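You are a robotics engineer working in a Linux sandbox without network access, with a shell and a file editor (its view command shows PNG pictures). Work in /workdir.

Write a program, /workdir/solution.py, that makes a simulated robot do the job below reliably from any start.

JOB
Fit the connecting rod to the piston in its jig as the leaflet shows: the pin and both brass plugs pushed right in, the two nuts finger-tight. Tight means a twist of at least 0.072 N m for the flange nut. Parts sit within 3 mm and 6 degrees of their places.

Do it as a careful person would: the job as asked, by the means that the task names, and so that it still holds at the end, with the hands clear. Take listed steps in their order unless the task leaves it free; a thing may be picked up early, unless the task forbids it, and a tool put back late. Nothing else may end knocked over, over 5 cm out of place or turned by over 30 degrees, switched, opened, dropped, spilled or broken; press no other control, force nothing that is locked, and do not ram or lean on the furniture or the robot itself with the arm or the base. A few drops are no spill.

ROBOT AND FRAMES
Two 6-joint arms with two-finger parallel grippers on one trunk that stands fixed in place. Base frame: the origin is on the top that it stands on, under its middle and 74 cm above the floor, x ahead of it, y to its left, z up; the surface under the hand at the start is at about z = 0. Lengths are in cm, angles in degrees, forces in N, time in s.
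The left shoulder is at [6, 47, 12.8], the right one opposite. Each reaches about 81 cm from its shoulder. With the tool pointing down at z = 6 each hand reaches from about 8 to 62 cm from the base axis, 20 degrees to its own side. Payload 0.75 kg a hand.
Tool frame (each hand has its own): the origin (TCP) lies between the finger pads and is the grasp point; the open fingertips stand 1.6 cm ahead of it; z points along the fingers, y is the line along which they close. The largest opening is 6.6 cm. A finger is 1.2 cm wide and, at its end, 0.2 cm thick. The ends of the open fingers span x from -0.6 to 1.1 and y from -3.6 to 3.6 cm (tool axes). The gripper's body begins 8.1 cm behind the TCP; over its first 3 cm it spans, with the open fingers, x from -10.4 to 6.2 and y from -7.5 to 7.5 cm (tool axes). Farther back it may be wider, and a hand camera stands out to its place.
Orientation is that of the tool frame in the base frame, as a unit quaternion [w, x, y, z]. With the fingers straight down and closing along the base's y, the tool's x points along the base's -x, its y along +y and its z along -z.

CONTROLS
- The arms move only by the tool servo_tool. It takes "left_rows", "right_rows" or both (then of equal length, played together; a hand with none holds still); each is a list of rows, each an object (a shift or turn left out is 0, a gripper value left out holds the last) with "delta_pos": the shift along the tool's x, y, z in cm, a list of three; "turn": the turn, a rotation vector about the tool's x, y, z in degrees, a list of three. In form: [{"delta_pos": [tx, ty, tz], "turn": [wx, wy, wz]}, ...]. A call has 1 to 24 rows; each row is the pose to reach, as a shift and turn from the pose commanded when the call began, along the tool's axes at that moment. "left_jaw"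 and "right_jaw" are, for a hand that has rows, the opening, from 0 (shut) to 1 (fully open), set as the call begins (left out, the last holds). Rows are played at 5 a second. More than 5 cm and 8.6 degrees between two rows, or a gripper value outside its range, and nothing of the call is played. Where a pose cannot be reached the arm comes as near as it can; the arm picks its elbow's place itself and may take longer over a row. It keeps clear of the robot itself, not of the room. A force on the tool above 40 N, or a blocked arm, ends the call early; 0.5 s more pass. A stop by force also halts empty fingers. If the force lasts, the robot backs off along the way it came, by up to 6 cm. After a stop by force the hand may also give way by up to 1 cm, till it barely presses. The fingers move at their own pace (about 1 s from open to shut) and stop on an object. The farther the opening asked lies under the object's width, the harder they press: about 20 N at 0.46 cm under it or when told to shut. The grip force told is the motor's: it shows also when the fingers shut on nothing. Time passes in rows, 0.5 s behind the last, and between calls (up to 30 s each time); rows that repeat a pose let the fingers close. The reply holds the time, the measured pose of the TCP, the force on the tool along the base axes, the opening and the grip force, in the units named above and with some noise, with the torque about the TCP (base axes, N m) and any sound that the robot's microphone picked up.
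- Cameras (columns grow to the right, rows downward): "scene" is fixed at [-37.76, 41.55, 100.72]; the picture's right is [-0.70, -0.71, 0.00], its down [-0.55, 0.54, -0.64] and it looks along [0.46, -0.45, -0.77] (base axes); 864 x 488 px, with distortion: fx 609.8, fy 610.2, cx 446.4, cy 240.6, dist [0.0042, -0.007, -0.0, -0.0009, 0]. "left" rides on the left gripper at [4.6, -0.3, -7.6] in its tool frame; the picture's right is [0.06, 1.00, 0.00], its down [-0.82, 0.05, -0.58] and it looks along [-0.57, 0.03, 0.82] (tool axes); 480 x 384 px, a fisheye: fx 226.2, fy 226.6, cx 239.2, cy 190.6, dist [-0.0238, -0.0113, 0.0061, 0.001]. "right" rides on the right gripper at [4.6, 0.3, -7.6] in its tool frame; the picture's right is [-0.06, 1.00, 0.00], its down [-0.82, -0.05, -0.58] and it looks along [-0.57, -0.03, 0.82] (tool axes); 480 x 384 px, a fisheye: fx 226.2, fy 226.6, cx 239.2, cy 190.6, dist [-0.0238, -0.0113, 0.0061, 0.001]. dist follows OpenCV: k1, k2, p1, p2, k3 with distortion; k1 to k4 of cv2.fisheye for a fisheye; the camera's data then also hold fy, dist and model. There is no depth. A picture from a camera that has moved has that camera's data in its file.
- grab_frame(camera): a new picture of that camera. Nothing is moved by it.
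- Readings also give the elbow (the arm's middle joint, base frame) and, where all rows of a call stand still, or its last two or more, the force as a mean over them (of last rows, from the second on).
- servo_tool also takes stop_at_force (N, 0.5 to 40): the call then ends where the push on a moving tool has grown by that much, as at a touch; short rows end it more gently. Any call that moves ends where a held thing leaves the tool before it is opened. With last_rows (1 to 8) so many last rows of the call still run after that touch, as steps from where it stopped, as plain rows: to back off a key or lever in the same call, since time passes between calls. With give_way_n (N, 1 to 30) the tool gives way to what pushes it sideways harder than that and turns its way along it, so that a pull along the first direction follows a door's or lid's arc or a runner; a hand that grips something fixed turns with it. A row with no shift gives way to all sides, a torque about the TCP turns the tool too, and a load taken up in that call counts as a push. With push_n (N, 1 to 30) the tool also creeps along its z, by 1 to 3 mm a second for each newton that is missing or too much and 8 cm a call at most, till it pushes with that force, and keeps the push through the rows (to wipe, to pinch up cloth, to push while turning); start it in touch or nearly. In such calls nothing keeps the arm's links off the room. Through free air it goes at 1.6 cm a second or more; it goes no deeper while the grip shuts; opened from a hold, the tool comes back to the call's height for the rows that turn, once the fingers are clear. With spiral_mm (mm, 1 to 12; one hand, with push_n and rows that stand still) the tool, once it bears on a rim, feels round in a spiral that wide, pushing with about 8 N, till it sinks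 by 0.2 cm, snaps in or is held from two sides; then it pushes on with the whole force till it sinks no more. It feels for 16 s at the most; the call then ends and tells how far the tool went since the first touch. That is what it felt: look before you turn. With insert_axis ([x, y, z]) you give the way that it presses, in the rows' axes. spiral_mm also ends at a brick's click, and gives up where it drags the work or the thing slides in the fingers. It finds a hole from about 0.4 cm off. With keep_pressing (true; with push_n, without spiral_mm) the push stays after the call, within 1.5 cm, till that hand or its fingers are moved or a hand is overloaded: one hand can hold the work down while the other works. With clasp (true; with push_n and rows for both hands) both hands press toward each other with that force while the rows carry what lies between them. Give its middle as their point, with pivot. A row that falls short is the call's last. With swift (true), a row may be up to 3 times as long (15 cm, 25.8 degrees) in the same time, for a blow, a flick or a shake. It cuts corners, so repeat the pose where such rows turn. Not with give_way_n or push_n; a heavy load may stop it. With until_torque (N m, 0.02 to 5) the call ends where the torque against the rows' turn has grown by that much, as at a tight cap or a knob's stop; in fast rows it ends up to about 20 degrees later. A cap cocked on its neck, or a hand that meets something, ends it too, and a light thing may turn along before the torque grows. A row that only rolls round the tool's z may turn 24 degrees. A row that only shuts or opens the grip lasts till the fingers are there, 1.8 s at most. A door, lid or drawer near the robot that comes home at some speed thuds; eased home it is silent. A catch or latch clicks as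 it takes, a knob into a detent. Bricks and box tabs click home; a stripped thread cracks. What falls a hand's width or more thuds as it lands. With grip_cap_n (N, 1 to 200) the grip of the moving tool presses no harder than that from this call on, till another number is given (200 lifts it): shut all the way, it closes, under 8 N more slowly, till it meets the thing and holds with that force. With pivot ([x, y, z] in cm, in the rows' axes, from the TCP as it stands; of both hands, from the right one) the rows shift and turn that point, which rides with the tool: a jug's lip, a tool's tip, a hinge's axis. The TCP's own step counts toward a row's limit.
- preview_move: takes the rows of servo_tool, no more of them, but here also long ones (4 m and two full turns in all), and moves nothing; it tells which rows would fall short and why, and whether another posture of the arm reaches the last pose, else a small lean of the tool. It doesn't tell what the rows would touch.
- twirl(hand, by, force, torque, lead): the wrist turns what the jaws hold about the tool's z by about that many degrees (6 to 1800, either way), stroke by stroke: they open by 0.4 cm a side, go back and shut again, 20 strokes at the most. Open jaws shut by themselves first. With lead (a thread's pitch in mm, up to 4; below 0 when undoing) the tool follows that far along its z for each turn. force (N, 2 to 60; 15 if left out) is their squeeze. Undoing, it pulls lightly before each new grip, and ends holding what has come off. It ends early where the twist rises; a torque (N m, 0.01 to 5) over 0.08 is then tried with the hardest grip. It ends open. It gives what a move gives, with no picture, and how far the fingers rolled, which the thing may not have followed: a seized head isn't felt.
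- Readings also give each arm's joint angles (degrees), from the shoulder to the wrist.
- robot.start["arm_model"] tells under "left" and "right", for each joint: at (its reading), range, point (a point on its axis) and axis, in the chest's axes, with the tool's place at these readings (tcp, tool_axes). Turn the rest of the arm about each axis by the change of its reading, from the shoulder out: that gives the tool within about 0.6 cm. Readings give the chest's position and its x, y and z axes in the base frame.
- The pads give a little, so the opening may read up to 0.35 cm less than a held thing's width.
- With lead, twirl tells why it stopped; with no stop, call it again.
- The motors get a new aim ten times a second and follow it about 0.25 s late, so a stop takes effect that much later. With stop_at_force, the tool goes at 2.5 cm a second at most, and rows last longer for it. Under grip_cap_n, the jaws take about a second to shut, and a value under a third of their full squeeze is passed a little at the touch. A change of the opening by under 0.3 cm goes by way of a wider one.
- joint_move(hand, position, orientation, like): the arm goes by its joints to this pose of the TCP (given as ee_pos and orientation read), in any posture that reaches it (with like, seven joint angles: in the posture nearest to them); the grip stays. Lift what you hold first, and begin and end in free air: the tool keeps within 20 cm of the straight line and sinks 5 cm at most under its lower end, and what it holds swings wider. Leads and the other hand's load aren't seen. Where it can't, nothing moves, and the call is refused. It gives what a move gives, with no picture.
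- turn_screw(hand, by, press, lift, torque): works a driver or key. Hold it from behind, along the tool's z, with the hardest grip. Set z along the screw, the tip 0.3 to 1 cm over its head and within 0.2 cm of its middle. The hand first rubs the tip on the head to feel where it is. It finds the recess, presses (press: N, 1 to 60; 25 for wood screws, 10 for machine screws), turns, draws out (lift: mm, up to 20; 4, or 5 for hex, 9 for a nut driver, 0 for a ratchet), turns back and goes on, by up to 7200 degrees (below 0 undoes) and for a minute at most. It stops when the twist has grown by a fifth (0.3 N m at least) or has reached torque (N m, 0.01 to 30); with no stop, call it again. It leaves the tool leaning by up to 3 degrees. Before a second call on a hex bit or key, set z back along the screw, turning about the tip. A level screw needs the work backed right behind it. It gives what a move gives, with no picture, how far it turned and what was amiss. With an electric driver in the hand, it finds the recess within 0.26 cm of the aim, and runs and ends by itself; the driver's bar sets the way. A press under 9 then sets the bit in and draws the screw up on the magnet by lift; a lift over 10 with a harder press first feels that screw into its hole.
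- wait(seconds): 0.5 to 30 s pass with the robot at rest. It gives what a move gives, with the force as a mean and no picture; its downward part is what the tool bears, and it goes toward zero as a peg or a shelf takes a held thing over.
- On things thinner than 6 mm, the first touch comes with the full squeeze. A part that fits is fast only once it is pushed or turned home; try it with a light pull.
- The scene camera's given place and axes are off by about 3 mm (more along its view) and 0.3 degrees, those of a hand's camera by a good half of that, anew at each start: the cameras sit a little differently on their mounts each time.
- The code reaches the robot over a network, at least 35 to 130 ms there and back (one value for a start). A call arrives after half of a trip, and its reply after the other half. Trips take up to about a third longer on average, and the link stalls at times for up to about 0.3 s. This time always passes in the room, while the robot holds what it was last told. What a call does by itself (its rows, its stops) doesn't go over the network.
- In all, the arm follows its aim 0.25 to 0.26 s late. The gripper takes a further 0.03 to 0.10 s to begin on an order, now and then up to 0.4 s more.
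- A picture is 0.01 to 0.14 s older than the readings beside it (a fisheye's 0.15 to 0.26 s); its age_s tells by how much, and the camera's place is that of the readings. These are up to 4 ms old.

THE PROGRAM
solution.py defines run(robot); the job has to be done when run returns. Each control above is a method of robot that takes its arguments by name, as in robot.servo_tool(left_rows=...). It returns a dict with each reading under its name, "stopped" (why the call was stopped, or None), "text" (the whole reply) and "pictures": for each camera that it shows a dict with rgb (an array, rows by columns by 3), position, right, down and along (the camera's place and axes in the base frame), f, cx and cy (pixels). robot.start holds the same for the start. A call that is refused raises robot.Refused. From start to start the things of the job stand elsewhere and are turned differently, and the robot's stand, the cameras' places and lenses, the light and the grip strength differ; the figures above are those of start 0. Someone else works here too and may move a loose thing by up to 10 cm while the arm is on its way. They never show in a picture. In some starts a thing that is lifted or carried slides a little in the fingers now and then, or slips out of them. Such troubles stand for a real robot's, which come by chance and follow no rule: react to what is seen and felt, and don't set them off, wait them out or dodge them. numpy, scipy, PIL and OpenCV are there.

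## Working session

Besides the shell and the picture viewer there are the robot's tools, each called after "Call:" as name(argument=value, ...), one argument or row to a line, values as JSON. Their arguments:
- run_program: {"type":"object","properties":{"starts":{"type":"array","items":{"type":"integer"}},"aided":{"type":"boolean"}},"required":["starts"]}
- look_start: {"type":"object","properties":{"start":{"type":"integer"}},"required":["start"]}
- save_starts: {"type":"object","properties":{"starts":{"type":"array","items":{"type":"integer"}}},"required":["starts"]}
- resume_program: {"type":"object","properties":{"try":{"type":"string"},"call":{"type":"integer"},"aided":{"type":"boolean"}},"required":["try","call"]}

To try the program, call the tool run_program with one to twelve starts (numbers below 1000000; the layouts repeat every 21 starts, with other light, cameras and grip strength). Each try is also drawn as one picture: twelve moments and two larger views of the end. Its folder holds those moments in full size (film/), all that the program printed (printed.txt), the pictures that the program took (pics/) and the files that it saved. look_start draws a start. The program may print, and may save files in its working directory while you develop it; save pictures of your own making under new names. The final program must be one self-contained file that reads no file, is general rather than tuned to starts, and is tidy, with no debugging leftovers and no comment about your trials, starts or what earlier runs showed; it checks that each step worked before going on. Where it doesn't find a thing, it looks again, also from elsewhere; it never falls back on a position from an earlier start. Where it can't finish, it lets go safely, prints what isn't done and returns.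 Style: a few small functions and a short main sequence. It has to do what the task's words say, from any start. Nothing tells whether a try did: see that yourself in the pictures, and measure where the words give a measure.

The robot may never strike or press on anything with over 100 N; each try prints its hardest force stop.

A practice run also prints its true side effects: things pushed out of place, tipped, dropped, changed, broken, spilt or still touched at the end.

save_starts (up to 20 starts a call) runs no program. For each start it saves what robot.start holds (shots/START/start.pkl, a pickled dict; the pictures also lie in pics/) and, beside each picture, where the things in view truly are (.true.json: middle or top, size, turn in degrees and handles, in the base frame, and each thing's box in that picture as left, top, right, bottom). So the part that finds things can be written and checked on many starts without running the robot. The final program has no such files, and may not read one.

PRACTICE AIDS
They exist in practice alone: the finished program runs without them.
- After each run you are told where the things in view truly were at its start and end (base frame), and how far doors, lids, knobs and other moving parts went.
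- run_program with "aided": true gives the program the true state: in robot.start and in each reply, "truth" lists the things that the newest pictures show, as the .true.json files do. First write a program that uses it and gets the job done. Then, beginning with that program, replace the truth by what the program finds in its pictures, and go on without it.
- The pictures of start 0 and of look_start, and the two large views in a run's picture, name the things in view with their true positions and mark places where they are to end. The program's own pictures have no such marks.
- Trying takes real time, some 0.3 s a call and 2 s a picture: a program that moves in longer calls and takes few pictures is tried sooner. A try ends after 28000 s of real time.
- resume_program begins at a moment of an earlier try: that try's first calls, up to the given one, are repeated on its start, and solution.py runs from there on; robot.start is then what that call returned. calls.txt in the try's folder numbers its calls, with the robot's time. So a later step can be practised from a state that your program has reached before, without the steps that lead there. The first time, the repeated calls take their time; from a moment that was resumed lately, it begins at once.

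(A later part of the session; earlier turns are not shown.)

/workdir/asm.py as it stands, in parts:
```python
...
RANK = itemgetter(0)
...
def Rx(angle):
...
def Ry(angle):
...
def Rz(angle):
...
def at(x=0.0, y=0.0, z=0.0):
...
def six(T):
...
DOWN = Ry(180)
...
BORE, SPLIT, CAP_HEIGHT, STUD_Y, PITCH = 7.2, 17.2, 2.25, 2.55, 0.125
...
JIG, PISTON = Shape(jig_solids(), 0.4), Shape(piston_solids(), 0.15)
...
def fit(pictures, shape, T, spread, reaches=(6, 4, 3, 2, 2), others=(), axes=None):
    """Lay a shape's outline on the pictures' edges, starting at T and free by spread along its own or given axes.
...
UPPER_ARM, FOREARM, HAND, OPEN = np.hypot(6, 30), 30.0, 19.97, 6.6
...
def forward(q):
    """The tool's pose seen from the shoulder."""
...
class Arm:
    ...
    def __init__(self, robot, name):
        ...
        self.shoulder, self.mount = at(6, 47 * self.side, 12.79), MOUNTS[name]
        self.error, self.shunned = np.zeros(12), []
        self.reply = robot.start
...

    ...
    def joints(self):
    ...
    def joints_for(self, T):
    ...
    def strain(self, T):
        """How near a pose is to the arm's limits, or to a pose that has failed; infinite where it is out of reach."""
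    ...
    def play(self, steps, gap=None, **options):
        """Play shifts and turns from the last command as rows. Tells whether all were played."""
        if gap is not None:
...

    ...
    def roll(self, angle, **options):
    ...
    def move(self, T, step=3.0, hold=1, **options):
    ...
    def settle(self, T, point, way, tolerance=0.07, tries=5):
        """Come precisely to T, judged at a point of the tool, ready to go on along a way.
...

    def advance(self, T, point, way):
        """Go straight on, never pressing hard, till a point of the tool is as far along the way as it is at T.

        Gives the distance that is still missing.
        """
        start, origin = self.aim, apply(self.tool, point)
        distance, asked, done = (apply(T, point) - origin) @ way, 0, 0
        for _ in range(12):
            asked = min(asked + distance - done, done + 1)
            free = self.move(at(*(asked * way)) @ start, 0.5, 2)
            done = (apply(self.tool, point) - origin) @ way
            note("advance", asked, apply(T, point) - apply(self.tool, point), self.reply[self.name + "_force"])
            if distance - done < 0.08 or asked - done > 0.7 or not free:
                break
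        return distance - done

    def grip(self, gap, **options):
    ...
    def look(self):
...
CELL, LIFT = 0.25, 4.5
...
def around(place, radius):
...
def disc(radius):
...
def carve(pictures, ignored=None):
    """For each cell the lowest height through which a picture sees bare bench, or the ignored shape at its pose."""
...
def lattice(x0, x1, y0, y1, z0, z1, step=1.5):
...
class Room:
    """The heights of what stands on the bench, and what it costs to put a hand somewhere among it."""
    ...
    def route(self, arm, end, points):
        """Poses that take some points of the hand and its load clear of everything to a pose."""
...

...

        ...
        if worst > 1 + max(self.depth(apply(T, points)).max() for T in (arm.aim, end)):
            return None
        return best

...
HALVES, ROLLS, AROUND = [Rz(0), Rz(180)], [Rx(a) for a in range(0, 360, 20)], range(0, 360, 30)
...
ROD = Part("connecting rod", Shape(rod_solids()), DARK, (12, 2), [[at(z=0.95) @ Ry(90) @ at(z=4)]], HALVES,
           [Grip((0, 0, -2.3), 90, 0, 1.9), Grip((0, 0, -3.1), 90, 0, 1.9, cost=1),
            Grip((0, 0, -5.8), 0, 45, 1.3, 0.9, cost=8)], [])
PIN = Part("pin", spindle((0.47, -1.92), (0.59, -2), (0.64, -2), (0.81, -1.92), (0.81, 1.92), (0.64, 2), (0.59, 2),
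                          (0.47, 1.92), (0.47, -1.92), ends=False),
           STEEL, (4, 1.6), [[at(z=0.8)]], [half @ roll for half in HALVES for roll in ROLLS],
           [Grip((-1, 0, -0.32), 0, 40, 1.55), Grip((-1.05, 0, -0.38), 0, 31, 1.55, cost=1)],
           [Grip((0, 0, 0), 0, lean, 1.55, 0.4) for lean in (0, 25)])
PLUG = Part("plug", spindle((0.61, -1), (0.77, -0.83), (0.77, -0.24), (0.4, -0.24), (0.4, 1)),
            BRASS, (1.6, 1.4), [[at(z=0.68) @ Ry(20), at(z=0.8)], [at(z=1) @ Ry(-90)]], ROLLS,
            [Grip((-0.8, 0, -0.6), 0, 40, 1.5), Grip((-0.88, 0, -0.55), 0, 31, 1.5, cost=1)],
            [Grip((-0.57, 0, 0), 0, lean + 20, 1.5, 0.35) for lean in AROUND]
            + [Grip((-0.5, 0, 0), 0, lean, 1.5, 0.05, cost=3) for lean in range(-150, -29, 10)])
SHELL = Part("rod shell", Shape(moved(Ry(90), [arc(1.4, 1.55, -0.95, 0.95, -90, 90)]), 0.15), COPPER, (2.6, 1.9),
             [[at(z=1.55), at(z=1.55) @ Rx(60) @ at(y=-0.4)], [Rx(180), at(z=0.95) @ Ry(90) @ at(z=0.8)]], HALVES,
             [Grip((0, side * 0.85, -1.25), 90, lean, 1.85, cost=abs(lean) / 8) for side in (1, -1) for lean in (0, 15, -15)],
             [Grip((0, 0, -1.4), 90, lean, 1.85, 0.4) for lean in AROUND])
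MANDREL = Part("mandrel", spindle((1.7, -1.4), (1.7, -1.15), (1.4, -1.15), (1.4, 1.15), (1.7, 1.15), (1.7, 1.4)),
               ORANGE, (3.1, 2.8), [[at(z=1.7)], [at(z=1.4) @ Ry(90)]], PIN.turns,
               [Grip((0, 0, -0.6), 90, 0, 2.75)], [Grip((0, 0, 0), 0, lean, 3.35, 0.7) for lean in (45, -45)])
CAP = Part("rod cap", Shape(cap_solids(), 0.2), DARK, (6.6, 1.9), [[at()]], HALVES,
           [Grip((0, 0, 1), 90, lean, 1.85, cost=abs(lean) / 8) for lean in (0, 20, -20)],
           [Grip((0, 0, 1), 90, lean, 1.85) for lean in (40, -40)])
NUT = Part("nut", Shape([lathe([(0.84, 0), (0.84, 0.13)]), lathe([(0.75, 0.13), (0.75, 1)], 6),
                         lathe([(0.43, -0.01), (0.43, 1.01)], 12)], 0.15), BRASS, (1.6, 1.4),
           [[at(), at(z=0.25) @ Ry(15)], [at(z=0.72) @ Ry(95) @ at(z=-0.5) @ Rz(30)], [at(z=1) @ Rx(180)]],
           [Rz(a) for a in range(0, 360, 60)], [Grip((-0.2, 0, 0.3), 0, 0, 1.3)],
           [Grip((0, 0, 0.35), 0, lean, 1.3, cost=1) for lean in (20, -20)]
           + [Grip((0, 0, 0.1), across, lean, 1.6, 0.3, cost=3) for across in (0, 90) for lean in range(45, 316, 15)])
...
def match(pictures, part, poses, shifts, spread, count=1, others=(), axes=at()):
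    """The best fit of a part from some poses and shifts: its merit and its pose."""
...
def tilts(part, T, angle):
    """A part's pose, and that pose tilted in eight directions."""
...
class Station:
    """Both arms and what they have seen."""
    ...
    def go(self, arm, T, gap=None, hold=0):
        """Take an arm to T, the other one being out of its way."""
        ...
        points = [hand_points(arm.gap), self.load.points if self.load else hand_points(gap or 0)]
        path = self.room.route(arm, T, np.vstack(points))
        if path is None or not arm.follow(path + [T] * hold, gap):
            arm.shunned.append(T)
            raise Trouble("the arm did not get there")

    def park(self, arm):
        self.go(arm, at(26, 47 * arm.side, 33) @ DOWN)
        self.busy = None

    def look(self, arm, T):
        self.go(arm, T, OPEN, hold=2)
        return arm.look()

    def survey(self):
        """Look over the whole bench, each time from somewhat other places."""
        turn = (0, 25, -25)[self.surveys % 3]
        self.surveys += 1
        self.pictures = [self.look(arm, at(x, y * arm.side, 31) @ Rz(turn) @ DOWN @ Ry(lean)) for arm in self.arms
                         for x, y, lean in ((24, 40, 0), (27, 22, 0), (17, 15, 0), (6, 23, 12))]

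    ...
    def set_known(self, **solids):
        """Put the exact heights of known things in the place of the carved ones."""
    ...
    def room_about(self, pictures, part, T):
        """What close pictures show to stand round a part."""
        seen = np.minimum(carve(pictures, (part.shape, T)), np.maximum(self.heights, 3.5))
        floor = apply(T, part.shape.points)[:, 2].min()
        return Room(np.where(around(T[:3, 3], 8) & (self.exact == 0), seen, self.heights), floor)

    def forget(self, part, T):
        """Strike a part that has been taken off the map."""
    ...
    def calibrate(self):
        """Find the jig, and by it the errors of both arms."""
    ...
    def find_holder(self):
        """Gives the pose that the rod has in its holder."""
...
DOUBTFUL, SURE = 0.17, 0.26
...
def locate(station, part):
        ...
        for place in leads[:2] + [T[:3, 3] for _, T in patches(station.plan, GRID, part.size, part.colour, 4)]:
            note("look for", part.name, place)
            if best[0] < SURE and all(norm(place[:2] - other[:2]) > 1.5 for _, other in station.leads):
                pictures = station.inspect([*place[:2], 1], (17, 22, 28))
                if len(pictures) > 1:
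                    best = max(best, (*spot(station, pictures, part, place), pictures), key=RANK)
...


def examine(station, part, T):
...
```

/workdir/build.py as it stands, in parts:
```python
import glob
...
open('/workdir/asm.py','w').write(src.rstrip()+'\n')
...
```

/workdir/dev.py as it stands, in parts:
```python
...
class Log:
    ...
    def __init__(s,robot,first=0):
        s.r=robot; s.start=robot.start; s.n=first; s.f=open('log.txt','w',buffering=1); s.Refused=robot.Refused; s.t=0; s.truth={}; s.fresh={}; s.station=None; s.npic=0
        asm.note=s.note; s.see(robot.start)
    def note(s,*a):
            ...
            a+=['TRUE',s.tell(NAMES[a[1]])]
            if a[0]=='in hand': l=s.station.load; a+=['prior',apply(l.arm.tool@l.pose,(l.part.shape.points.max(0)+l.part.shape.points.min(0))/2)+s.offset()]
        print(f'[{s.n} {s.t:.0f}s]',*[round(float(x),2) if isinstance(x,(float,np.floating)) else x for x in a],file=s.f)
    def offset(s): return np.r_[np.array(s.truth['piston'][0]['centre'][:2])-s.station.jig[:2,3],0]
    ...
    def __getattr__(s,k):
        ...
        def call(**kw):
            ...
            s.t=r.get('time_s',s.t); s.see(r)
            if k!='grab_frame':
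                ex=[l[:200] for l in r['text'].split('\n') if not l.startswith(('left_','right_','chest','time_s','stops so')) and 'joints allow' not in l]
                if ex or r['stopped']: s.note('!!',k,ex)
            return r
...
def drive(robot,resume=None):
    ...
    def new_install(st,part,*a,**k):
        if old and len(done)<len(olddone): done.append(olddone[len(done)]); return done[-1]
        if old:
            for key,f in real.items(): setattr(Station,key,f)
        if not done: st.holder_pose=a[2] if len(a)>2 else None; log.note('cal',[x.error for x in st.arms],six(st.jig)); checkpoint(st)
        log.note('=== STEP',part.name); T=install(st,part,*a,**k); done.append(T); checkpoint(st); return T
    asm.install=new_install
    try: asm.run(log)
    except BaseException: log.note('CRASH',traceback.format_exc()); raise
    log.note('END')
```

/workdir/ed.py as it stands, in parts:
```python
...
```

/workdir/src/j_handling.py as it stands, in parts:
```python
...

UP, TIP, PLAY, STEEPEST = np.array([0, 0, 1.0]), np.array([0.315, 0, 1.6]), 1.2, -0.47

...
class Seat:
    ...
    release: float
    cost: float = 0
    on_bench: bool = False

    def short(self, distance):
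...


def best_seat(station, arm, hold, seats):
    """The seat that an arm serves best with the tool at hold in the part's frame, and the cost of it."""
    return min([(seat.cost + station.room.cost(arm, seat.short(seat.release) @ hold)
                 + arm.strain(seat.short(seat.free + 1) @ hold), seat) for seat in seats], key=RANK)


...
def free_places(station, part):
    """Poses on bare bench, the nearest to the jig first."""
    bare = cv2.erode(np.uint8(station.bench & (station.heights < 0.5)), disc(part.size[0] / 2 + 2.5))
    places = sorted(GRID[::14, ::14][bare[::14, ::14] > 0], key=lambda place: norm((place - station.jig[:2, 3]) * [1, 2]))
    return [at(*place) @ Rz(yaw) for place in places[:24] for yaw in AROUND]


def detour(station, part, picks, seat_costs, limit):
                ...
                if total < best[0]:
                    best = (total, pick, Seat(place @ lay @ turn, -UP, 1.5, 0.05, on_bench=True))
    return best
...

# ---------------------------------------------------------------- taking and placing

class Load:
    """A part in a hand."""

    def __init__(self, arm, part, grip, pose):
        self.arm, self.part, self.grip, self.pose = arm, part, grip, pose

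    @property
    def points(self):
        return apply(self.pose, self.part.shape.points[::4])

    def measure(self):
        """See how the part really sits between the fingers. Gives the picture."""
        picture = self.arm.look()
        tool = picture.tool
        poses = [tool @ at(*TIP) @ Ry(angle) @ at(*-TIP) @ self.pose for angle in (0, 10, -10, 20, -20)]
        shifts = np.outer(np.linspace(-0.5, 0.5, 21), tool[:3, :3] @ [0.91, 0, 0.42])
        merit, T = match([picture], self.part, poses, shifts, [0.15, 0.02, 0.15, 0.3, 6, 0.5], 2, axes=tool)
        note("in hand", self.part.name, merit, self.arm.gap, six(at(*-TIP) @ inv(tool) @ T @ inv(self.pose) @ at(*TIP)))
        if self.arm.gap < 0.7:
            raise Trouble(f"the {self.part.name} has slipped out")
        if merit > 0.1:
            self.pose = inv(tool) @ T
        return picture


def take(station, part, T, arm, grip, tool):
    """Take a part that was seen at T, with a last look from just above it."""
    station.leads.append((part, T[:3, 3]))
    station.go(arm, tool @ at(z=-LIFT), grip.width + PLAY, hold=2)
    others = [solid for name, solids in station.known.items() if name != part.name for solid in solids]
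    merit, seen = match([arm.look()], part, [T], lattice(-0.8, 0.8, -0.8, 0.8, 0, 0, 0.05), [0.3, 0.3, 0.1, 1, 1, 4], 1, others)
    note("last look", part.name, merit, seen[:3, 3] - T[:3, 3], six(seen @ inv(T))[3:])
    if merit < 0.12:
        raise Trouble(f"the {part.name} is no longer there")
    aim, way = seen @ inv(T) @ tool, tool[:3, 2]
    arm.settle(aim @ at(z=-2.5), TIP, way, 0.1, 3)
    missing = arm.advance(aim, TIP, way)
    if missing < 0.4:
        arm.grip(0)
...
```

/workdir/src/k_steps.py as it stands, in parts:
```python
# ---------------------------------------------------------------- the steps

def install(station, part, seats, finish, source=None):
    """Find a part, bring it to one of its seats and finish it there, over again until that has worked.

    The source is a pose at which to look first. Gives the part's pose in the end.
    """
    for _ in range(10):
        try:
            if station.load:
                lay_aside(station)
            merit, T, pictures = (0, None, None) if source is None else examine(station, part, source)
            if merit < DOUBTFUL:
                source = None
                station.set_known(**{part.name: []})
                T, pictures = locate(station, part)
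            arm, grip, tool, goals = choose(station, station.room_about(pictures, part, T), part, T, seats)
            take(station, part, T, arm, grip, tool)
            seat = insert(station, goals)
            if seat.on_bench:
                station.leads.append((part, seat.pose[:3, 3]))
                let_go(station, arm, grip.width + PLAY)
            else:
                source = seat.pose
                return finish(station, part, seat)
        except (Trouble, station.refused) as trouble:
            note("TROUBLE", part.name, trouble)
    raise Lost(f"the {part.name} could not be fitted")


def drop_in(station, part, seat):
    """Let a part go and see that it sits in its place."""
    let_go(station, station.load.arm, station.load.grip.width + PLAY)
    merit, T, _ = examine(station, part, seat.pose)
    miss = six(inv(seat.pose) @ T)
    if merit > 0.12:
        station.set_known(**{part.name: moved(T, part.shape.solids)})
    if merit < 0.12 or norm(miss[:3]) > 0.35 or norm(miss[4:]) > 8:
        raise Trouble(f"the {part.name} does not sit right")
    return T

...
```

View /workdir/tmp/a.png

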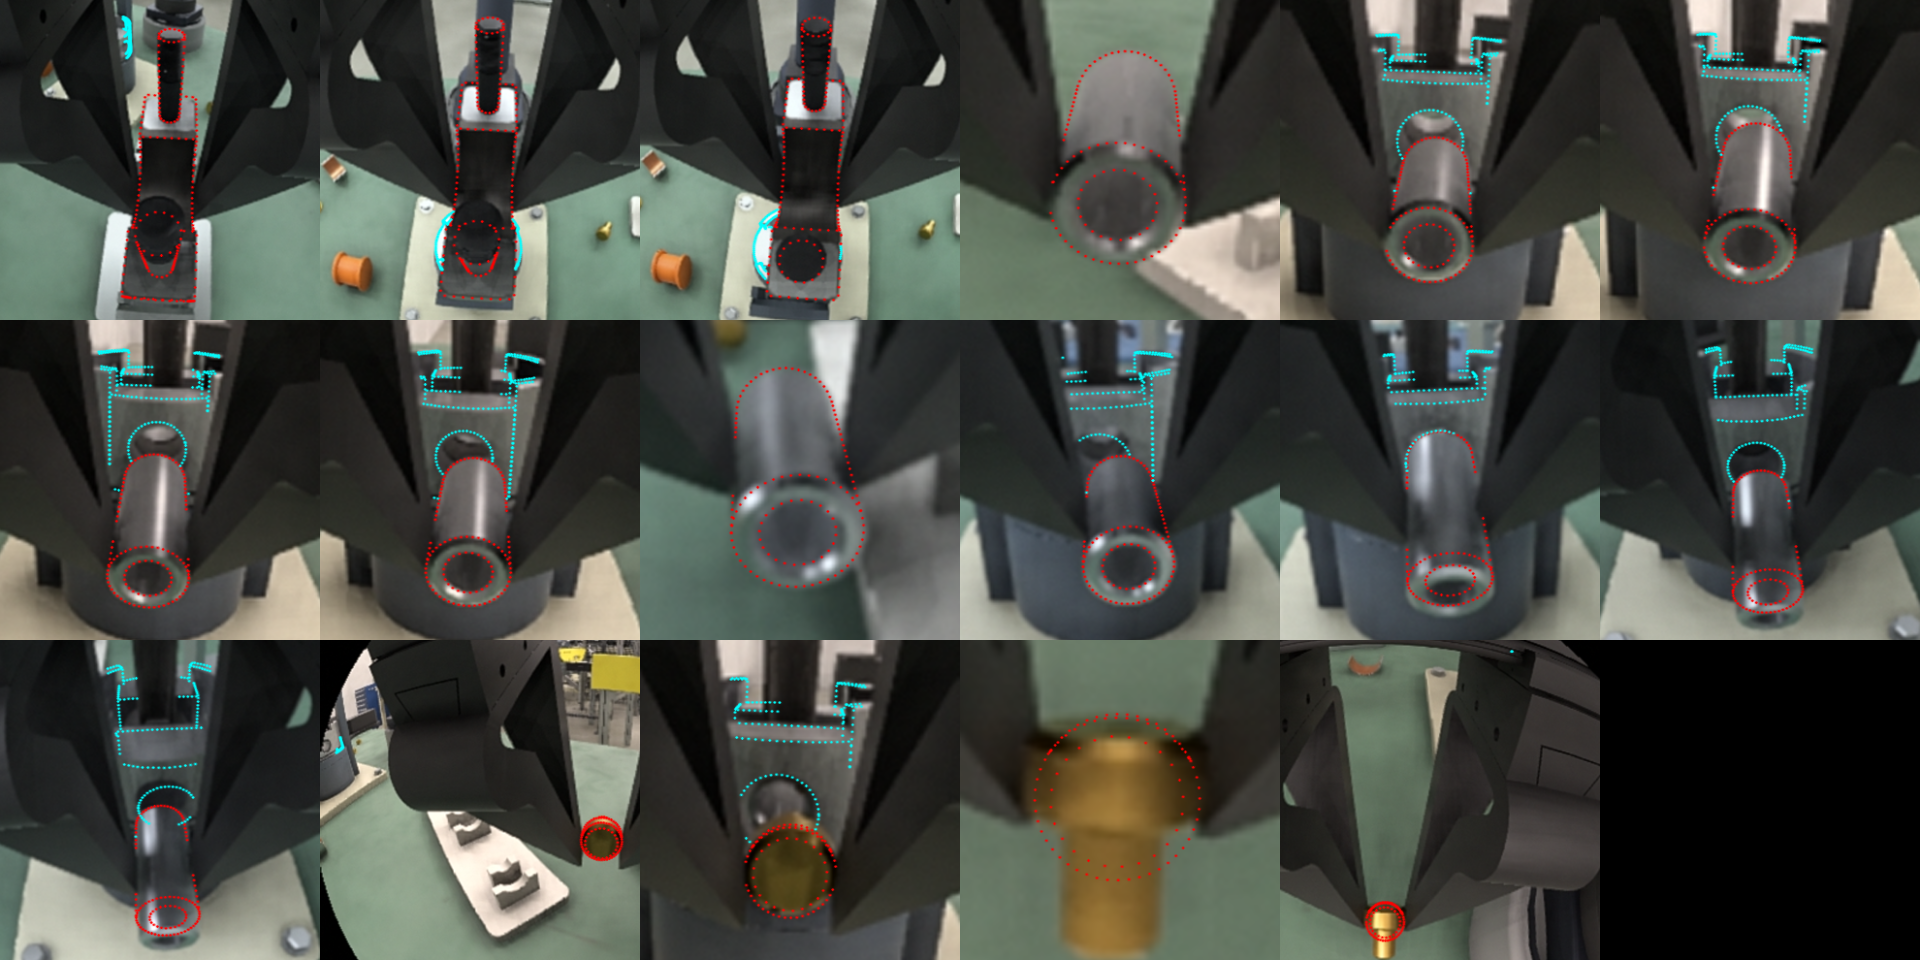

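```bash
cd /workdir; python - <<'EOF'
from ed import sub
sub('g','''spindle((0.47, -1.92), (0.59, -2), (0.64, -2), (0.81, -1.92), (0.81, 1.92), (0.64, 2), (0.59, 2),
                          (0.47, 1.92), (0.47, -1.92), ends=False),''','''spindle((0.44, -2), (0.71, -2), (0.815, -1.89), (0.815, 1.89), (0.71, 2), (0.44, 2), (0.44, -2), ends=False),''')
sub('g','spindle((0.61, -1), (0.77, -0.83), (0.77, -0.24), (0.4, -0.24), (0.4, 1))','spindle((0.64, -1), (0.8, -0.83), (0.8, -0.22), (0.42, -0.22), (0.42, 1))')
# ---- arm
sub('d','''        """Play shifts and turns from the last command as rows. Tells whether all were played."""''','''        """Play shifts and turns from the last command as rows. Tells whether a twist that was waited for has come."""''')
sub('d','''        return done

    def follow(self, path, gap=None, **options):
        commands = [self.shoulder @ forward(self.joints_for(T)) for T in path]
        return all(self.play([six(inv(self.sent) @ T) for T in commands[first:first + 24]], gap, **options)
                   for first in range(0, len(commands), 24))
''','''        if not done and "until_torque" not in options:
            raise Trouble(f"the {self.name} arm was stopped: {self.reply['stopped'] or 'out of reach'}")
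        return not done

    def follow(self, path, gap=None, **options):
        commands = [self.sent] + [self.shoulder @ forward(self.joints_for(T)) for T in path]
        rows = [T for a, b in zip(commands, commands[1:]) for T in line(a, b, 4.8)]
        return any(self.play([six(inv(self.sent) @ T) for T in rows[first:first + 24]], gap, **options)
                   for first in range(0, len(rows), 24))
''')
sub('d','''    def advance(self, T, point, way):
        """Go straight on, never pressing hard, till a point of the tool is as far along the way as it is at T.

        Gives the distance that is still missing.
        """
        start, origin = self.aim, apply(self.tool, point)
        distance, asked, done = (apply(T, point) - origin) @ way, 0, 0
        for _ in range(12):
            asked = min(asked + distance - done, done + 1)
            free = self.move(at(*(asked * way)) @ start, 0.5, 2)
            done = (apply(self.tool, point) - origin) @ way
            note("advance", asked, apply(T, point) - apply(self.tool, point), self.reply[self.name + "_force"])
            if distance - done < 0.08 or asked - done > 0.7 or not free:
                break
        return distance - done
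''','''    def advance(self, T, point, way, lead=0.5):
        """Go straight on till a point of the tool is as far along the way as it is at T; gives what is still missing.

        The command is never more than a small lead ahead, so the tool presses only lightly on what stops it.
        """
        start, origin = self.aim, apply(self.tool, point)
        distance, asked, done = (apply(T, point) - origin) @ way, 0, 0
        while distance - done > 0.06:
            asked, before = min(asked + distance - done, done + lead), done
            self.move(at(*(asked * way)) @ start, 0.3)
            done = (apply(self.tool, point) - origin) @ way
            note("advance", asked, apply(T, point) - apply(self.tool, point), self.reply[self.name + "_force"])
            if done - before < 0.05 and asked - done > lead - 0.1:
                break
        return distance - done
''')
sub('d','''self.error, self.shunned = np.zeros(12), []''','''self.error, self.shunned, self.trail = np.zeros(12), [], []''')
# ---- station
sub('h','''        path = self.room.route(arm, T, np.vstack(points))
        if path is None or not arm.follow(path + [T] * hold, gap):
            arm.shunned.append(T)
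            raise Trouble("the arm did not get there")

    def park(self, arm):
        self.go(arm, at(26, 47 * arm.side, 33) @ DOWN)
        self.busy = None
''','''        arm.shunned.append(T)
        path = [arm.aim, *self.room.route(arm, T, np.vstack(points))]
        arm.follow(path[1:] + [T] * hold, gap)
        arm.shunned.pop()
        arm.trail.append(path)

    def park(self, arm):
        """Take an arm aside; where no way leads there, it first goes back the way that it came."""
        try:
            self.go(arm, at(26, 47 * arm.side, 33) @ DOWN)
        except Trouble:
            if not arm.trail:
                raise
            arm.follow(arm.trail.pop()[::-1])
            self.park(arm)
        self.busy, arm.trail = None, []
''')
sub('h','''        arm.shunned.append(T)
        path = [arm.aim, *self.room.route(arm, T, np.vstack(points))]
        arm.follow(path[1:] + [T] * hold, gap)
        arm.shunned.pop()
        arm.trail.append(path)
''','''        try:
            path = [arm.aim, *self.room.route(arm, T, np.vstack(points))]
            arm.follow(path[1:] + [T] * hold, gap)
        except Trouble:
            arm.shunned.append(T)
            raise
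        arm.trail.append(path)
''')
sub('f','''            return None
        return best''','''            raise Trouble(f"the {arm.name} arm finds no free way")
        return best''')
sub('h','''        seen = np.minimum(carve(pictures, (part.shape, T)), np.maximum(self.heights, 3.5))
        floor = apply(T, part.shape.points)[:, 2].min()
        return Room(np.where(around(T[:3, 3], 8) & (self.exact == 0), seen, self.heights), floor)
''','''        seen = carve(pictures, (part.shape, T))
        self.carved = np.minimum(self.carved, np.maximum(seen, 2))
        self.set_known()
        near = around(T[:3, 3], 8) & (self.exact == 0)
        return Room(np.where(near, np.minimum(seen, np.maximum(self.heights, 3.5)), self.heights),
                    apply(T, part.shape.points)[:, 2].min())

    def others(self, part):
        """The known solids that may hide a part."""
        return [solid for name, solids in self.known.items() if name != part.name for solid in solids]
''')
sub('i','''    others = [solid for name, solids in station.known.items() if name != part.name for solid in solids]
    merit, found = match(pictures, part, tilts(part, T, 12), lattice(*[-0.8, 0.8] * 3, 0.1), [0.3] * 3 + [8] * 3, 2, others)
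''','''    merit, found = match(pictures, part, tilts(part, T, 12), lattice(*[-0.8, 0.8] * 3, 0.1), [0.3] * 3 + [8] * 3, 3,
                         station.others(part))
''')
sub('i','''            note("look for", part.name, place)
            if best[0] < SURE and all(norm(place[:2] - other[:2]) > 1.5 for _, other in station.leads):
''','''            if best[0] < SURE and all(norm(place[:2] - other[:2]) > 1.5 for _, other in station.leads):
                note("look for", part.name, place)
''')
EOF
python - <<'EOF'
s=open('/workdir/src/j_handling.py').read()
head=s[:s.index('# ---------------------------------------------------------------- taking and placing')]
head=head.replace('np.array([0.315, 0, 1.6]), 1.2, -0.47','np.array([0.315, 0, 1.6]), 0.9, -0.47')
head=head.replace('''    cost: float = 0
    on_bench: bool = False
''','''    slack: float = 0.25     # by which it may stop short of that
    cost: float = 0
    roll: float = None      # that the wrist should have there
    on_bench: bool = False
''')
head=head.replace('''    return min([(seat.cost + station.room.cost(arm, seat.short(seat.release) @ hold)
                 + arm.strain(seat.short(seat.free + 1) @ hold), seat) for seat in seats], key=RANK)
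''','''    def cost(seat):
        tool = seat.short(seat.release) @ hold
        twist = 0 if seat.roll is None else abs(arm.joints_for(tool)[5] - seat.roll) / 30
        return seat.cost + twist + station.room.cost(arm, tool) + arm.strain(seat.short(seat.free + 1) @ hold)
    return min([(cost(seat), seat) for seat in seats], key=RANK)
''')
head=head.replace('''    bare = cv2.erode(np.uint8(station.bench & (station.heights < 0.5)), disc(part.size[0] / 2 + 2.5))
''','''    bare = cv2.erode(np.uint8(station.bench & (station.heights < 0.5) & ~around(np.zeros(2), 11)), disc(part.size[0] / 2 + 2.5))
''')
head=head.replace('Seat(place @ lay @ turn, -UP, 1.5, 0.05, on_bench=True))','bench_seat(place @ lay @ turn))')
head=head.replace('''def best_seat(''','''def bench_seat(T):
    return Seat(T, -UP, 2, 0.1, np.inf, on_bench=True)


def best_seat(''',1)
tail='''# ---------------------------------------------------------------- taking and placing

class Load:
    """A part in a hand."""

    def __init__(self, arm, part, grip, pose):
        self.arm, self.part, self.grip, self.pose = arm, part, grip, pose

    @property
    def points(self):
        return apply(self.pose, self.part.shape.points[::4])

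    def measure(self):
        """See how the part really sits between the fingers, where it may have slid. Gives the picture."""
        picture = self.arm.look()
        if self.arm.gap < 0.7:
            raise Trouble(f"the {self.part.name} has slipped out")
        tool, shape = picture.tool, self.part.shape
        poses = [tool @ at(*TIP) @ Ry(angle) @ at(*-TIP) @ self.pose for angle in range(-18, 19, 2)]
        slid = search([picture], shape, poses, lattice(-0.5, 0.5, 0, 0, -0.3, 0.8, 0.05) @ tool[:3, :3].T)[:3]
        fits = [fit([picture], shape, T, [0.1, 0.02, 0.1, 0.3, 2, 0.5], (4, 3, 2, 2, 2), axes=tool)[:2]
                for T in [tool @ self.pose, *slid]]
        T, score = max([(fits[0][0], 1.15 * fits[0][1]), *fits[1:]], key=itemgetter(1))
        note("in hand", self.part.name, self.arm.gap, np.array([[s, *six(at(*-TIP) @ inv(tool) @ F @ inv(self.pose) @ at(*TIP))[::2]] for F, s in fits[:2]]).ravel(), T is fits[0][0])
        if score > 0.2:
            self.pose = inv(tool) @ T
        return picture


def take(station, part, T, arm, grip, tool):
    """Take a part that was seen at T, with a last look from just above it."""
    station.leads.append((part, T[:3, 3]))
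    station.go(arm, tool @ at(z=-LIFT), grip.width + PLAY, hold=2)
    merit, seen = match([arm.look()], part, [at(z=z) @ T for z in (0, -0.3, 0.3)], lattice(-1.2, 1.2, -1.2, 1.2, 0, 0, 0.05),
                        [0.3, 0.3, 0.1, 1, 1, 4], 2, station.others(part))
    note("last look", part.name, merit, seen[:3, 3] - T[:3, 3], six(seen @ inv(T))[3:])
    if merit < 0.12:
        raise Trouble(f"the {part.name} is no longer there")
    aim, way = seen @ inv(T) @ tool, tool[:3, 2]
    arm.settle(aim @ at(z=-2.5), TIP, way, 0.1, 4)
    arm.advance(aim, TIP, way, 0.6)
    if norm(apply(aim, TIP) - apply(arm.tool, TIP)) < 0.45:
        arm.grip(0)
    miss = six(at(*-TIP) @ inv(arm.tool) @ aim @ at(*TIP))
    note("gripped", part.name, arm.gap, miss)
    if abs(arm.gap - grip.width) > 0.35:
        arm.shunned.append(tool)
        let_go(station, arm, grip.width + PLAY)
        raise Trouble(f"the {part.name} was not gripped well")
    station.load = Load(arm, part, grip, at(*TIP) @ pose(miss * [1, 0, 1, 0, 1, 0]) @ at(*-TIP) @ inv(grip.pose))
    station.set_known(**{part.name: []})
    station.forget(part, T)
    arm.move(at(z=LIFT + 1) @ arm.aim, 1.5, 2)
    station.load.measure()


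def let_go(station, arm, gap):
    arm.grip(gap)
    station.load = None
    arm.move(arm.aim @ at(z=-LIFT), 1.5, 2)


def jig_offset(station, picture, bore):
    """The small correction of poses by which the jig lies where a picture shows it; for the bore, the piston's turn too."""
    load, jig = station.load, station.jig
    others = station.known[ROD.name] + (moved(picture.tool @ load.pose, load.part.shape.solids) if load else [])
    starts = [jig, *search([picture], JIG, [jig], lattice(*[-0.6, 0.6] * 3, 0.18), others)]
    T, score, _ = max([fit([picture], JIG, T, [1, 1, 1, 0.15, 0.15, 0.15], (6, 4, 3, 2, 2), others) for T in starts], key=itemgetter(1))
    note("jig offset", score, apply(T @ inv(jig), picture.tool[:3, 3]) - picture.tool[:3, 3])
    if bore:
        turned = search([picture], PISTON, [T @ Rz(yaw) for yaw in range(-6, 7)], np.zeros((1, 3)), others)[0]
        turned, sure, _ = fit([picture], PISTON, turned, [0.005] * 3 + [0.02, 0.02, 2], (2, 2), others)
        note("piston", sure, six(inv(T) @ turned)[5])
        T = turned if sure > 0.3 else T
    return T @ inv(jig) if score > 0.35 else at()


def insert(station, seats):
    """Bring the load to the best of some seats, trying a little to each side where it meets a rim.

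    Gives that seat, and the pose that the part has reached.
    """
    load, arm = station.load, station.load.arm
    cost, seat = best_seat(station, arm, inv(load.pose), seats)
    way = seat.way @ seat.pose[:3, :3]
    nose = way * (load.part.shape.points @ way).max()
    for attempt, offset in enumerate([(0, 0), (0, 0), (0.13, 0), (-0.13, 0), (0, 0.1), (0, -0.1)]):
        if best_seat(station, arm, inv(load.pose), [seat])[0] > min(cost + 8, 60):
            raise Trouble(f"the {load.part.name} is not held so that it can be fitted")
        if attempt == 0:
            station.go(arm, seat.short(seat.free + 1.5) @ inv(load.pose))
        arm.move(seat.short(seat.free + 0.5) @ inv(load.pose), 1, 2)
        picture = load.measure()
        sideways = picture.tool[:3, 1]
        shift = at(*(offset[0] * np.cross(sideways, seat.way) + offset[1] * sideways))
        shift = shift if seat.on_bench else shift @ jig_offset(station, picture, seat.way[2] == 0)
        point, goal = apply(load.pose, nose), shift @ seat.short(seat.release)
        arm.settle(shift @ seat.short(seat.free) @ inv(load.pose), point, seat.way, 0.3 if seat.on_bench else 0.06, 6)
        start = arm.aim
        missing = arm.advance(goal @ inv(load.pose), point, seat.way)
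        note("inserted", load.part.name, missing, offset)
        if missing < seat.slack:
            return seat, at(*(-missing * seat.way)) @ goal
        arm.move(at(*-seat.way) @ start, 1)
    raise Trouble(f"the {load.part.name} does not go in")


def lay_aside(station):
    """Lay what a hand holds on the bench."""
    load = station.load
    if load.arm.gap > 0.7:
        insert(station, [bench_seat(place @ lay @ turn) for place in free_places(station, load.part)[::5]
                         for lays in load.part.lays for lay in lays for turn in load.part.turns
                         if (lay @ turn @ inv(load.pose))[2, 2] < STEEPEST])
    station.leads.append((load.part, load.arm.tool[:3, 3]))
    let_go(station, load.arm, load.grip.width + PLAY)


'''
open('/workdir/src/j_handling.py','w').write(head+tail)
open('/workdir/src/k_steps.py','w').write('''# ---------------------------------------------------------------- the steps

SHROUD = apply(at(z=BORE) @ Ry(90), tube(0.84, 2.5, -2.85, 2.85))


def install(station, part, seats, finish, source=None):
    """Find a part, bring it to one of its seats and finish it there, over again until that has worked.

    The source is a pose at which to look first. Gives the seat.
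    """
    for _ in range(10):
        try:
            if station.load:
                lay_aside(station)
            merit, T, pictures = (0, None, None) if source is None else examine(station, part, source)
            if merit < DOUBTFUL:
                source = None
                station.set_known(**{part.name: []})
                T, pictures = locate(station, part)
            arm, grip, tool, goals = choose(station, station.room_about(pictures, part, T), part, T, seats)
            take(station, part, T, arm, grip, tool)
            seat, reached = insert(station, goals)
            if seat.on_bench:
                station.leads.append((part, seat.pose[:3, 3]))
                let_go(station, arm, grip.width + PLAY)
            else:
                source = seat.pose if seat.way[2] else None
                station.leads.append((part, seat.short(seat.free)[:3, 3]))
                finish(station, part, seat, reached)
                station.forget(part, seat.short(seat.free))
                return seat
        except (Trouble, station.refused) as trouble:
            note("TROUBLE", part.name, trouble)
    raise Lost(f"the {part.name} could not be fitted")


def drop_in(station, part, seat, _):
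    """Let a part go and see that it sits in its place."""
    let_go(station, station.load.arm, station.load.grip.width + PLAY)
    merit, T, _ = examine(station, part, seat.pose)
    miss = six(inv(seat.pose) @ T)
    if merit > 0.12:
        station.set_known(**{part.name: moved(T, part.shape.solids)})
    if merit < 0.12 or norm(miss[:3]) > 0.4 or norm(miss[4:]) > 8:
        raise Trouble(f"the {part.name} does not sit right")


def push_in(depth):
    """Let a part go in the bore and push it on with the shut fingertips, until its end is so far from the middle."""
    def finish(station, part, seat, reached):
        arm, tail = station.load.arm, part.shape.points[:, 0].min()
        axis = at(*station.jig[:2, 3], BORE) @ Rz(heading(seat.way))
        end = apply(reached, (tail, 0, 0))
        let_go(station, arm, 2.6)
        for _ in range(3):
            bore = jig_offset(station, arm.look(), True) @ axis
            tool = bore @ at(-depth, 0, -0.3) @ Ry(140) @ at(0.17, 0, -1.6)
            arm.grip(0)
            arm.settle(at(*((apply(inv(bore), end)[0] + depth - 0.7) * seat.way)) @ tool, TIP, seat.way, 0.1, 4)
            start = arm.aim
            missing = arm.advance(tool, TIP, seat.way)
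            arm.move(start, 1)
            let_go(station, arm, OPEN)
            picture = arm.look()
            bore = jig_offset(station, picture, True) @ axis
            merit, T = match([picture], part, [bore @ at(-depth - tail)], np.outer(np.linspace(-2, 0.8, 57), seat.way),
                             [0.2, 0.02, 0.02, 0.1, 0.1, 0.1], 1, [apply(bore @ at(z=-BORE), SHROUD)], bore)
            end = apply(T, (tail, 0, 0))
            note("pushed", part.name, missing, merit, apply(inv(bore), end))
            if missing < 0.3:
                return
        raise Lost(f"the {part.name} sticks in the bore")
    return finish


def bore_seats(jig, centre, sides, *distances):
    poses = [(jig @ Rz(side) @ at(centre, 0, BORE) @ Rx(roll), roll) for side in sides for roll in (0, 20, -20, 40, -40)]
    return [Seat(T, jig[:3, 0] * round(T[:3, 0] @ jig[:3, 0]), *distances, cost=abs(roll) / 8) for T, roll in poses]


def top_seats(T, *distances, turns=HALVES, roll=None):
    return [Seat(T @ turn, -UP, *distances, roll=roll) for turn in turns]


def big_end(station):
    """Where the big end of the rod stands now."""
    merit, T, _ = examine(station, ROD, station.jig @ at(z=SPLIT))
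    if merit < 0.12:
        raise Lost("the rod is no longer in the jig")
    station.set_known(**{ROD.name: moved(T, ROD.shape.solids)})
    return at(*T[:2, 3], SPLIT) @ Rz(heading(T[:, 0]))


def hover(arm, target):
    """Bring the fingertips to a height and about over a point."""
    for _ in range(5):
        miss = target - apply(arm.tool, (0, 0, 1.6))
        note("hover", miss)
        if abs(miss[2]) < 0.12 and norm(miss[:2]) < 0.25:
            break
        arm.move(at(*(miss * [0.5, 0.5, 0.8])) @ arm.aim, 0.5)


def run_down(arm, foot, height):
    """Turn the held nut stroke by stroke, from a height over its foot, till it stops. Gives the height that is left."""
    while True:
        start = arm.joints[5]
        stopped = arm.roll(125 - start, until_torque=0.07)
        height -= PITCH * (arm.joints[5] - start) / 360
        note("stroke", start, arm.joints[5] - start, stopped, height, apply(arm.tool, (0, 0, 1.6)) - foot, arm.gap)
        slipped = arm.gap < 0.9
        arm.grip(2.4)
        if slipped or height < (0.3 if stopped else -0.3) or abs(arm.joints[5] - start) < 10:
            return height
        arm.roll(-60 * ((arm.joints[5] + 135) // 60))
        hover(arm, foot + UP * (max(height, 0) + 0.45))
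        arm.grip(0)


def tighten(arm, foot):
    """Take the nut in the middle of the pads and turn it about its axis. Tells whether it has held against that."""
    arm.move(at(z=2) @ arm.aim, 1)
    tool = at(*(foot + 0.42 * UP)) @ Rz(heading(arm.tool[:, 0]) + 180 + 60 * (arm.joints[5] > 60)) @ DOWN @ at(*-TIP)
    arm.move(at(z=2) @ tool)
    arm.settle(at(z=1) @ tool, TIP, -UP, 0.1, 3)
    arm.advance(tool, TIP, -UP)
    arm.grip(0)
    start, gap, before = arm.joints[5], arm.gap, arm.reply[arm.name + "_torque"]
    stopped = arm.follow([arm.aim @ at(*TIP) @ Rz(angle) @ at(*-TIP) for angle in np.linspace(1.5, 33, 22)], until_torque=0.11)
    note("tightened", stopped, arm.joints[5] - start, gap, arm.gap, before, arm.reply[arm.name + "_torque"])
    return 0.9 < gap < 1.6 and (stopped or arm.gap > gap + 0.08)


def screw_on(station, part, seat, reached):
    """Run a nut down its stud and tighten it."""
    arm, station.load = station.load.arm, None
    foot, height = np.r_[apply(arm.tool, (0.115, 0, 1.6))[:2], reached[2, 3] - seat.release], seat.release
    for _ in range(6):
        height = run_down(arm, foot, height)
        if tighten(arm, foot):
            break
    let_go(station, arm, 2.6)
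    merit, T, _ = examine(station, part, seat.pose @ Rz(heading(arm.tool[:, 0]) - heading(seat.pose[:, 0])))


def assemble(station):
    station.survey()
    station.calibrate()
    jig = station.jig
    install(station, ROD, top_seats(jig @ at(z=SPLIT), 4.3, 0.05), drop_in, station.find_holder())
    pin = install(station, PIN, bore_seats(jig, 0, (0, 180), 5.7, 2.35, 1), push_in(2.45))
    side = 180 * (pin.way @ jig[:3, 0] < 0)
    install(station, PLUG, bore_seats(jig, -1.8, [side], 2.8, 0.85), push_in(2.7))
    install(station, PLUG, bore_seats(jig, -1.8, [side + 180], 2.8, 0.85), push_in(2.82))
    for part, *distances in ((SHELL, 2.2, 0.5), (MANDREL, 2.6, 0.05), (CAP, 4, 0.8)):
        install(station, part, top_seats(big_end(station), *distances), drop_in)
    for y in (STUD_Y, -STUD_Y):
        stud = big_end(station) @ at(0, y, CAP_HEIGHT)
        install(station, NUT, top_seats(stud, 1.7, 0.75, 0.2, turns=[Rz(a) for a in AROUND], roll=-115), screw_on)


def run(robot):
    station = Station(robot)
    try:
        assemble(station)
    except (Trouble, Lost) as trouble:
        print("Not finished:", trouble)
    with suppress(Trouble, robot.Refused):
        if station.load:
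            lay_aside(station)
        if station.busy:
            station.park(station.busy)
''')
EOF
python build.py
python - <<'EOF'
s=open('/workdir/dev.py').read()
s=s.replace("""            if a[0]=='in hand': l=s.station.load; a+=['prior',apply(l.arm.tool@l.pose,(l.part.shape.points.max(0)+l.part.shape.points.min(0))/2)+s.offset()]
""","""            if a[0]=='pushed': a+=[s.tell('gudgeon pin'),s.tell('piston')]
        if a[0]=='jig offset' and s.station.load and s.fresh:
            l=s.station.load; m=apply(l.arm.tool@l.pose,(l.part.shape.points.max(0)+l.part.shape.points.min(0))/2)+s.offset()-a[2]
            t=[t['centre'] for t in s.fresh.get(NAMES[l.part.name],[])]
            if t: a+=['ERR',min([m-x for x in t],key=norm)]
        if a[0]=='piston': a+=[s.tell('piston')]
        if a[0] in('in hand','pushed','examine','last look'): s.keep.append((s.n,a[0],a[1],s.shots[-(2 if a[0]=='examine' else 1):],s.station.load and s.station.load.pose,s.fresh)); pickle.dump(s.keep[-1],s.kf); s.keep.pop(); s.kf.flush()
""")
s=s.replace("s.station=None; s.npic=0","s.station=None; s.npic=0; s.keep=[]; s.shots=[]; s.kf=open('keep.pkl','wb')")
s=s.replace("            if k!='grab_frame':","""            if k=='grab_frame' and s.station and kw['camera']!='scene':
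                a=s.station.arms[kw['camera']=='right']; s.shots=s.shots[-2:]+[(a.name,a.joints,a.gap,r['pictures'][a.name])]
            if k!='grab_frame':""")
s=s.replace("if not l.startswith(('left_','right_','chest','time_s','stops so'))","if not l.strip().startswith(('left_','right_','chest','time_s','stops so'))")
s=s.replace("if ex or r['stopped']:","ex=[l for l in ex if 'stops so far' not in l]\n                if ex or r['stopped']:")
s=s.replace("        if old and len(done)<len(olddone)","        if old and len(done)<len(olddone)")
s=s.replace("    asm.install=new_install\n","""    asm.install=new_install
    big=asm.big_end
    asm.big_end=lambda st: st.jig if old and len(done)<len(olddone) else big(st)
""")
open('/workdir/dev.py','w').write(s)
EOF
cat > lg.sh <<'EOF'
#!/bin/bash
# lg.sh RUN [extra filter] : compact log
grep -vE "sighting|route [0-9]+ 0.0 0.0|spot pin [0-9.]+ 0\.[01][0-9]? 0 |look for|views [a-z]+ \[[0-9. ]{0,16}\]|settle|holder|advance|hover${2:+|$2}" runs/$1/log.txt | cut -c1-${W:-220} | sed -E 's/ +/ /g; s/connecting rod/rod/'
EOF
chmod +x lg.sh; cat solution.py
```

```text
1489 lines
import sys; sys.path.insert(0,'/workdir')
from dev import drive
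def run(robot): drive(robot)
```

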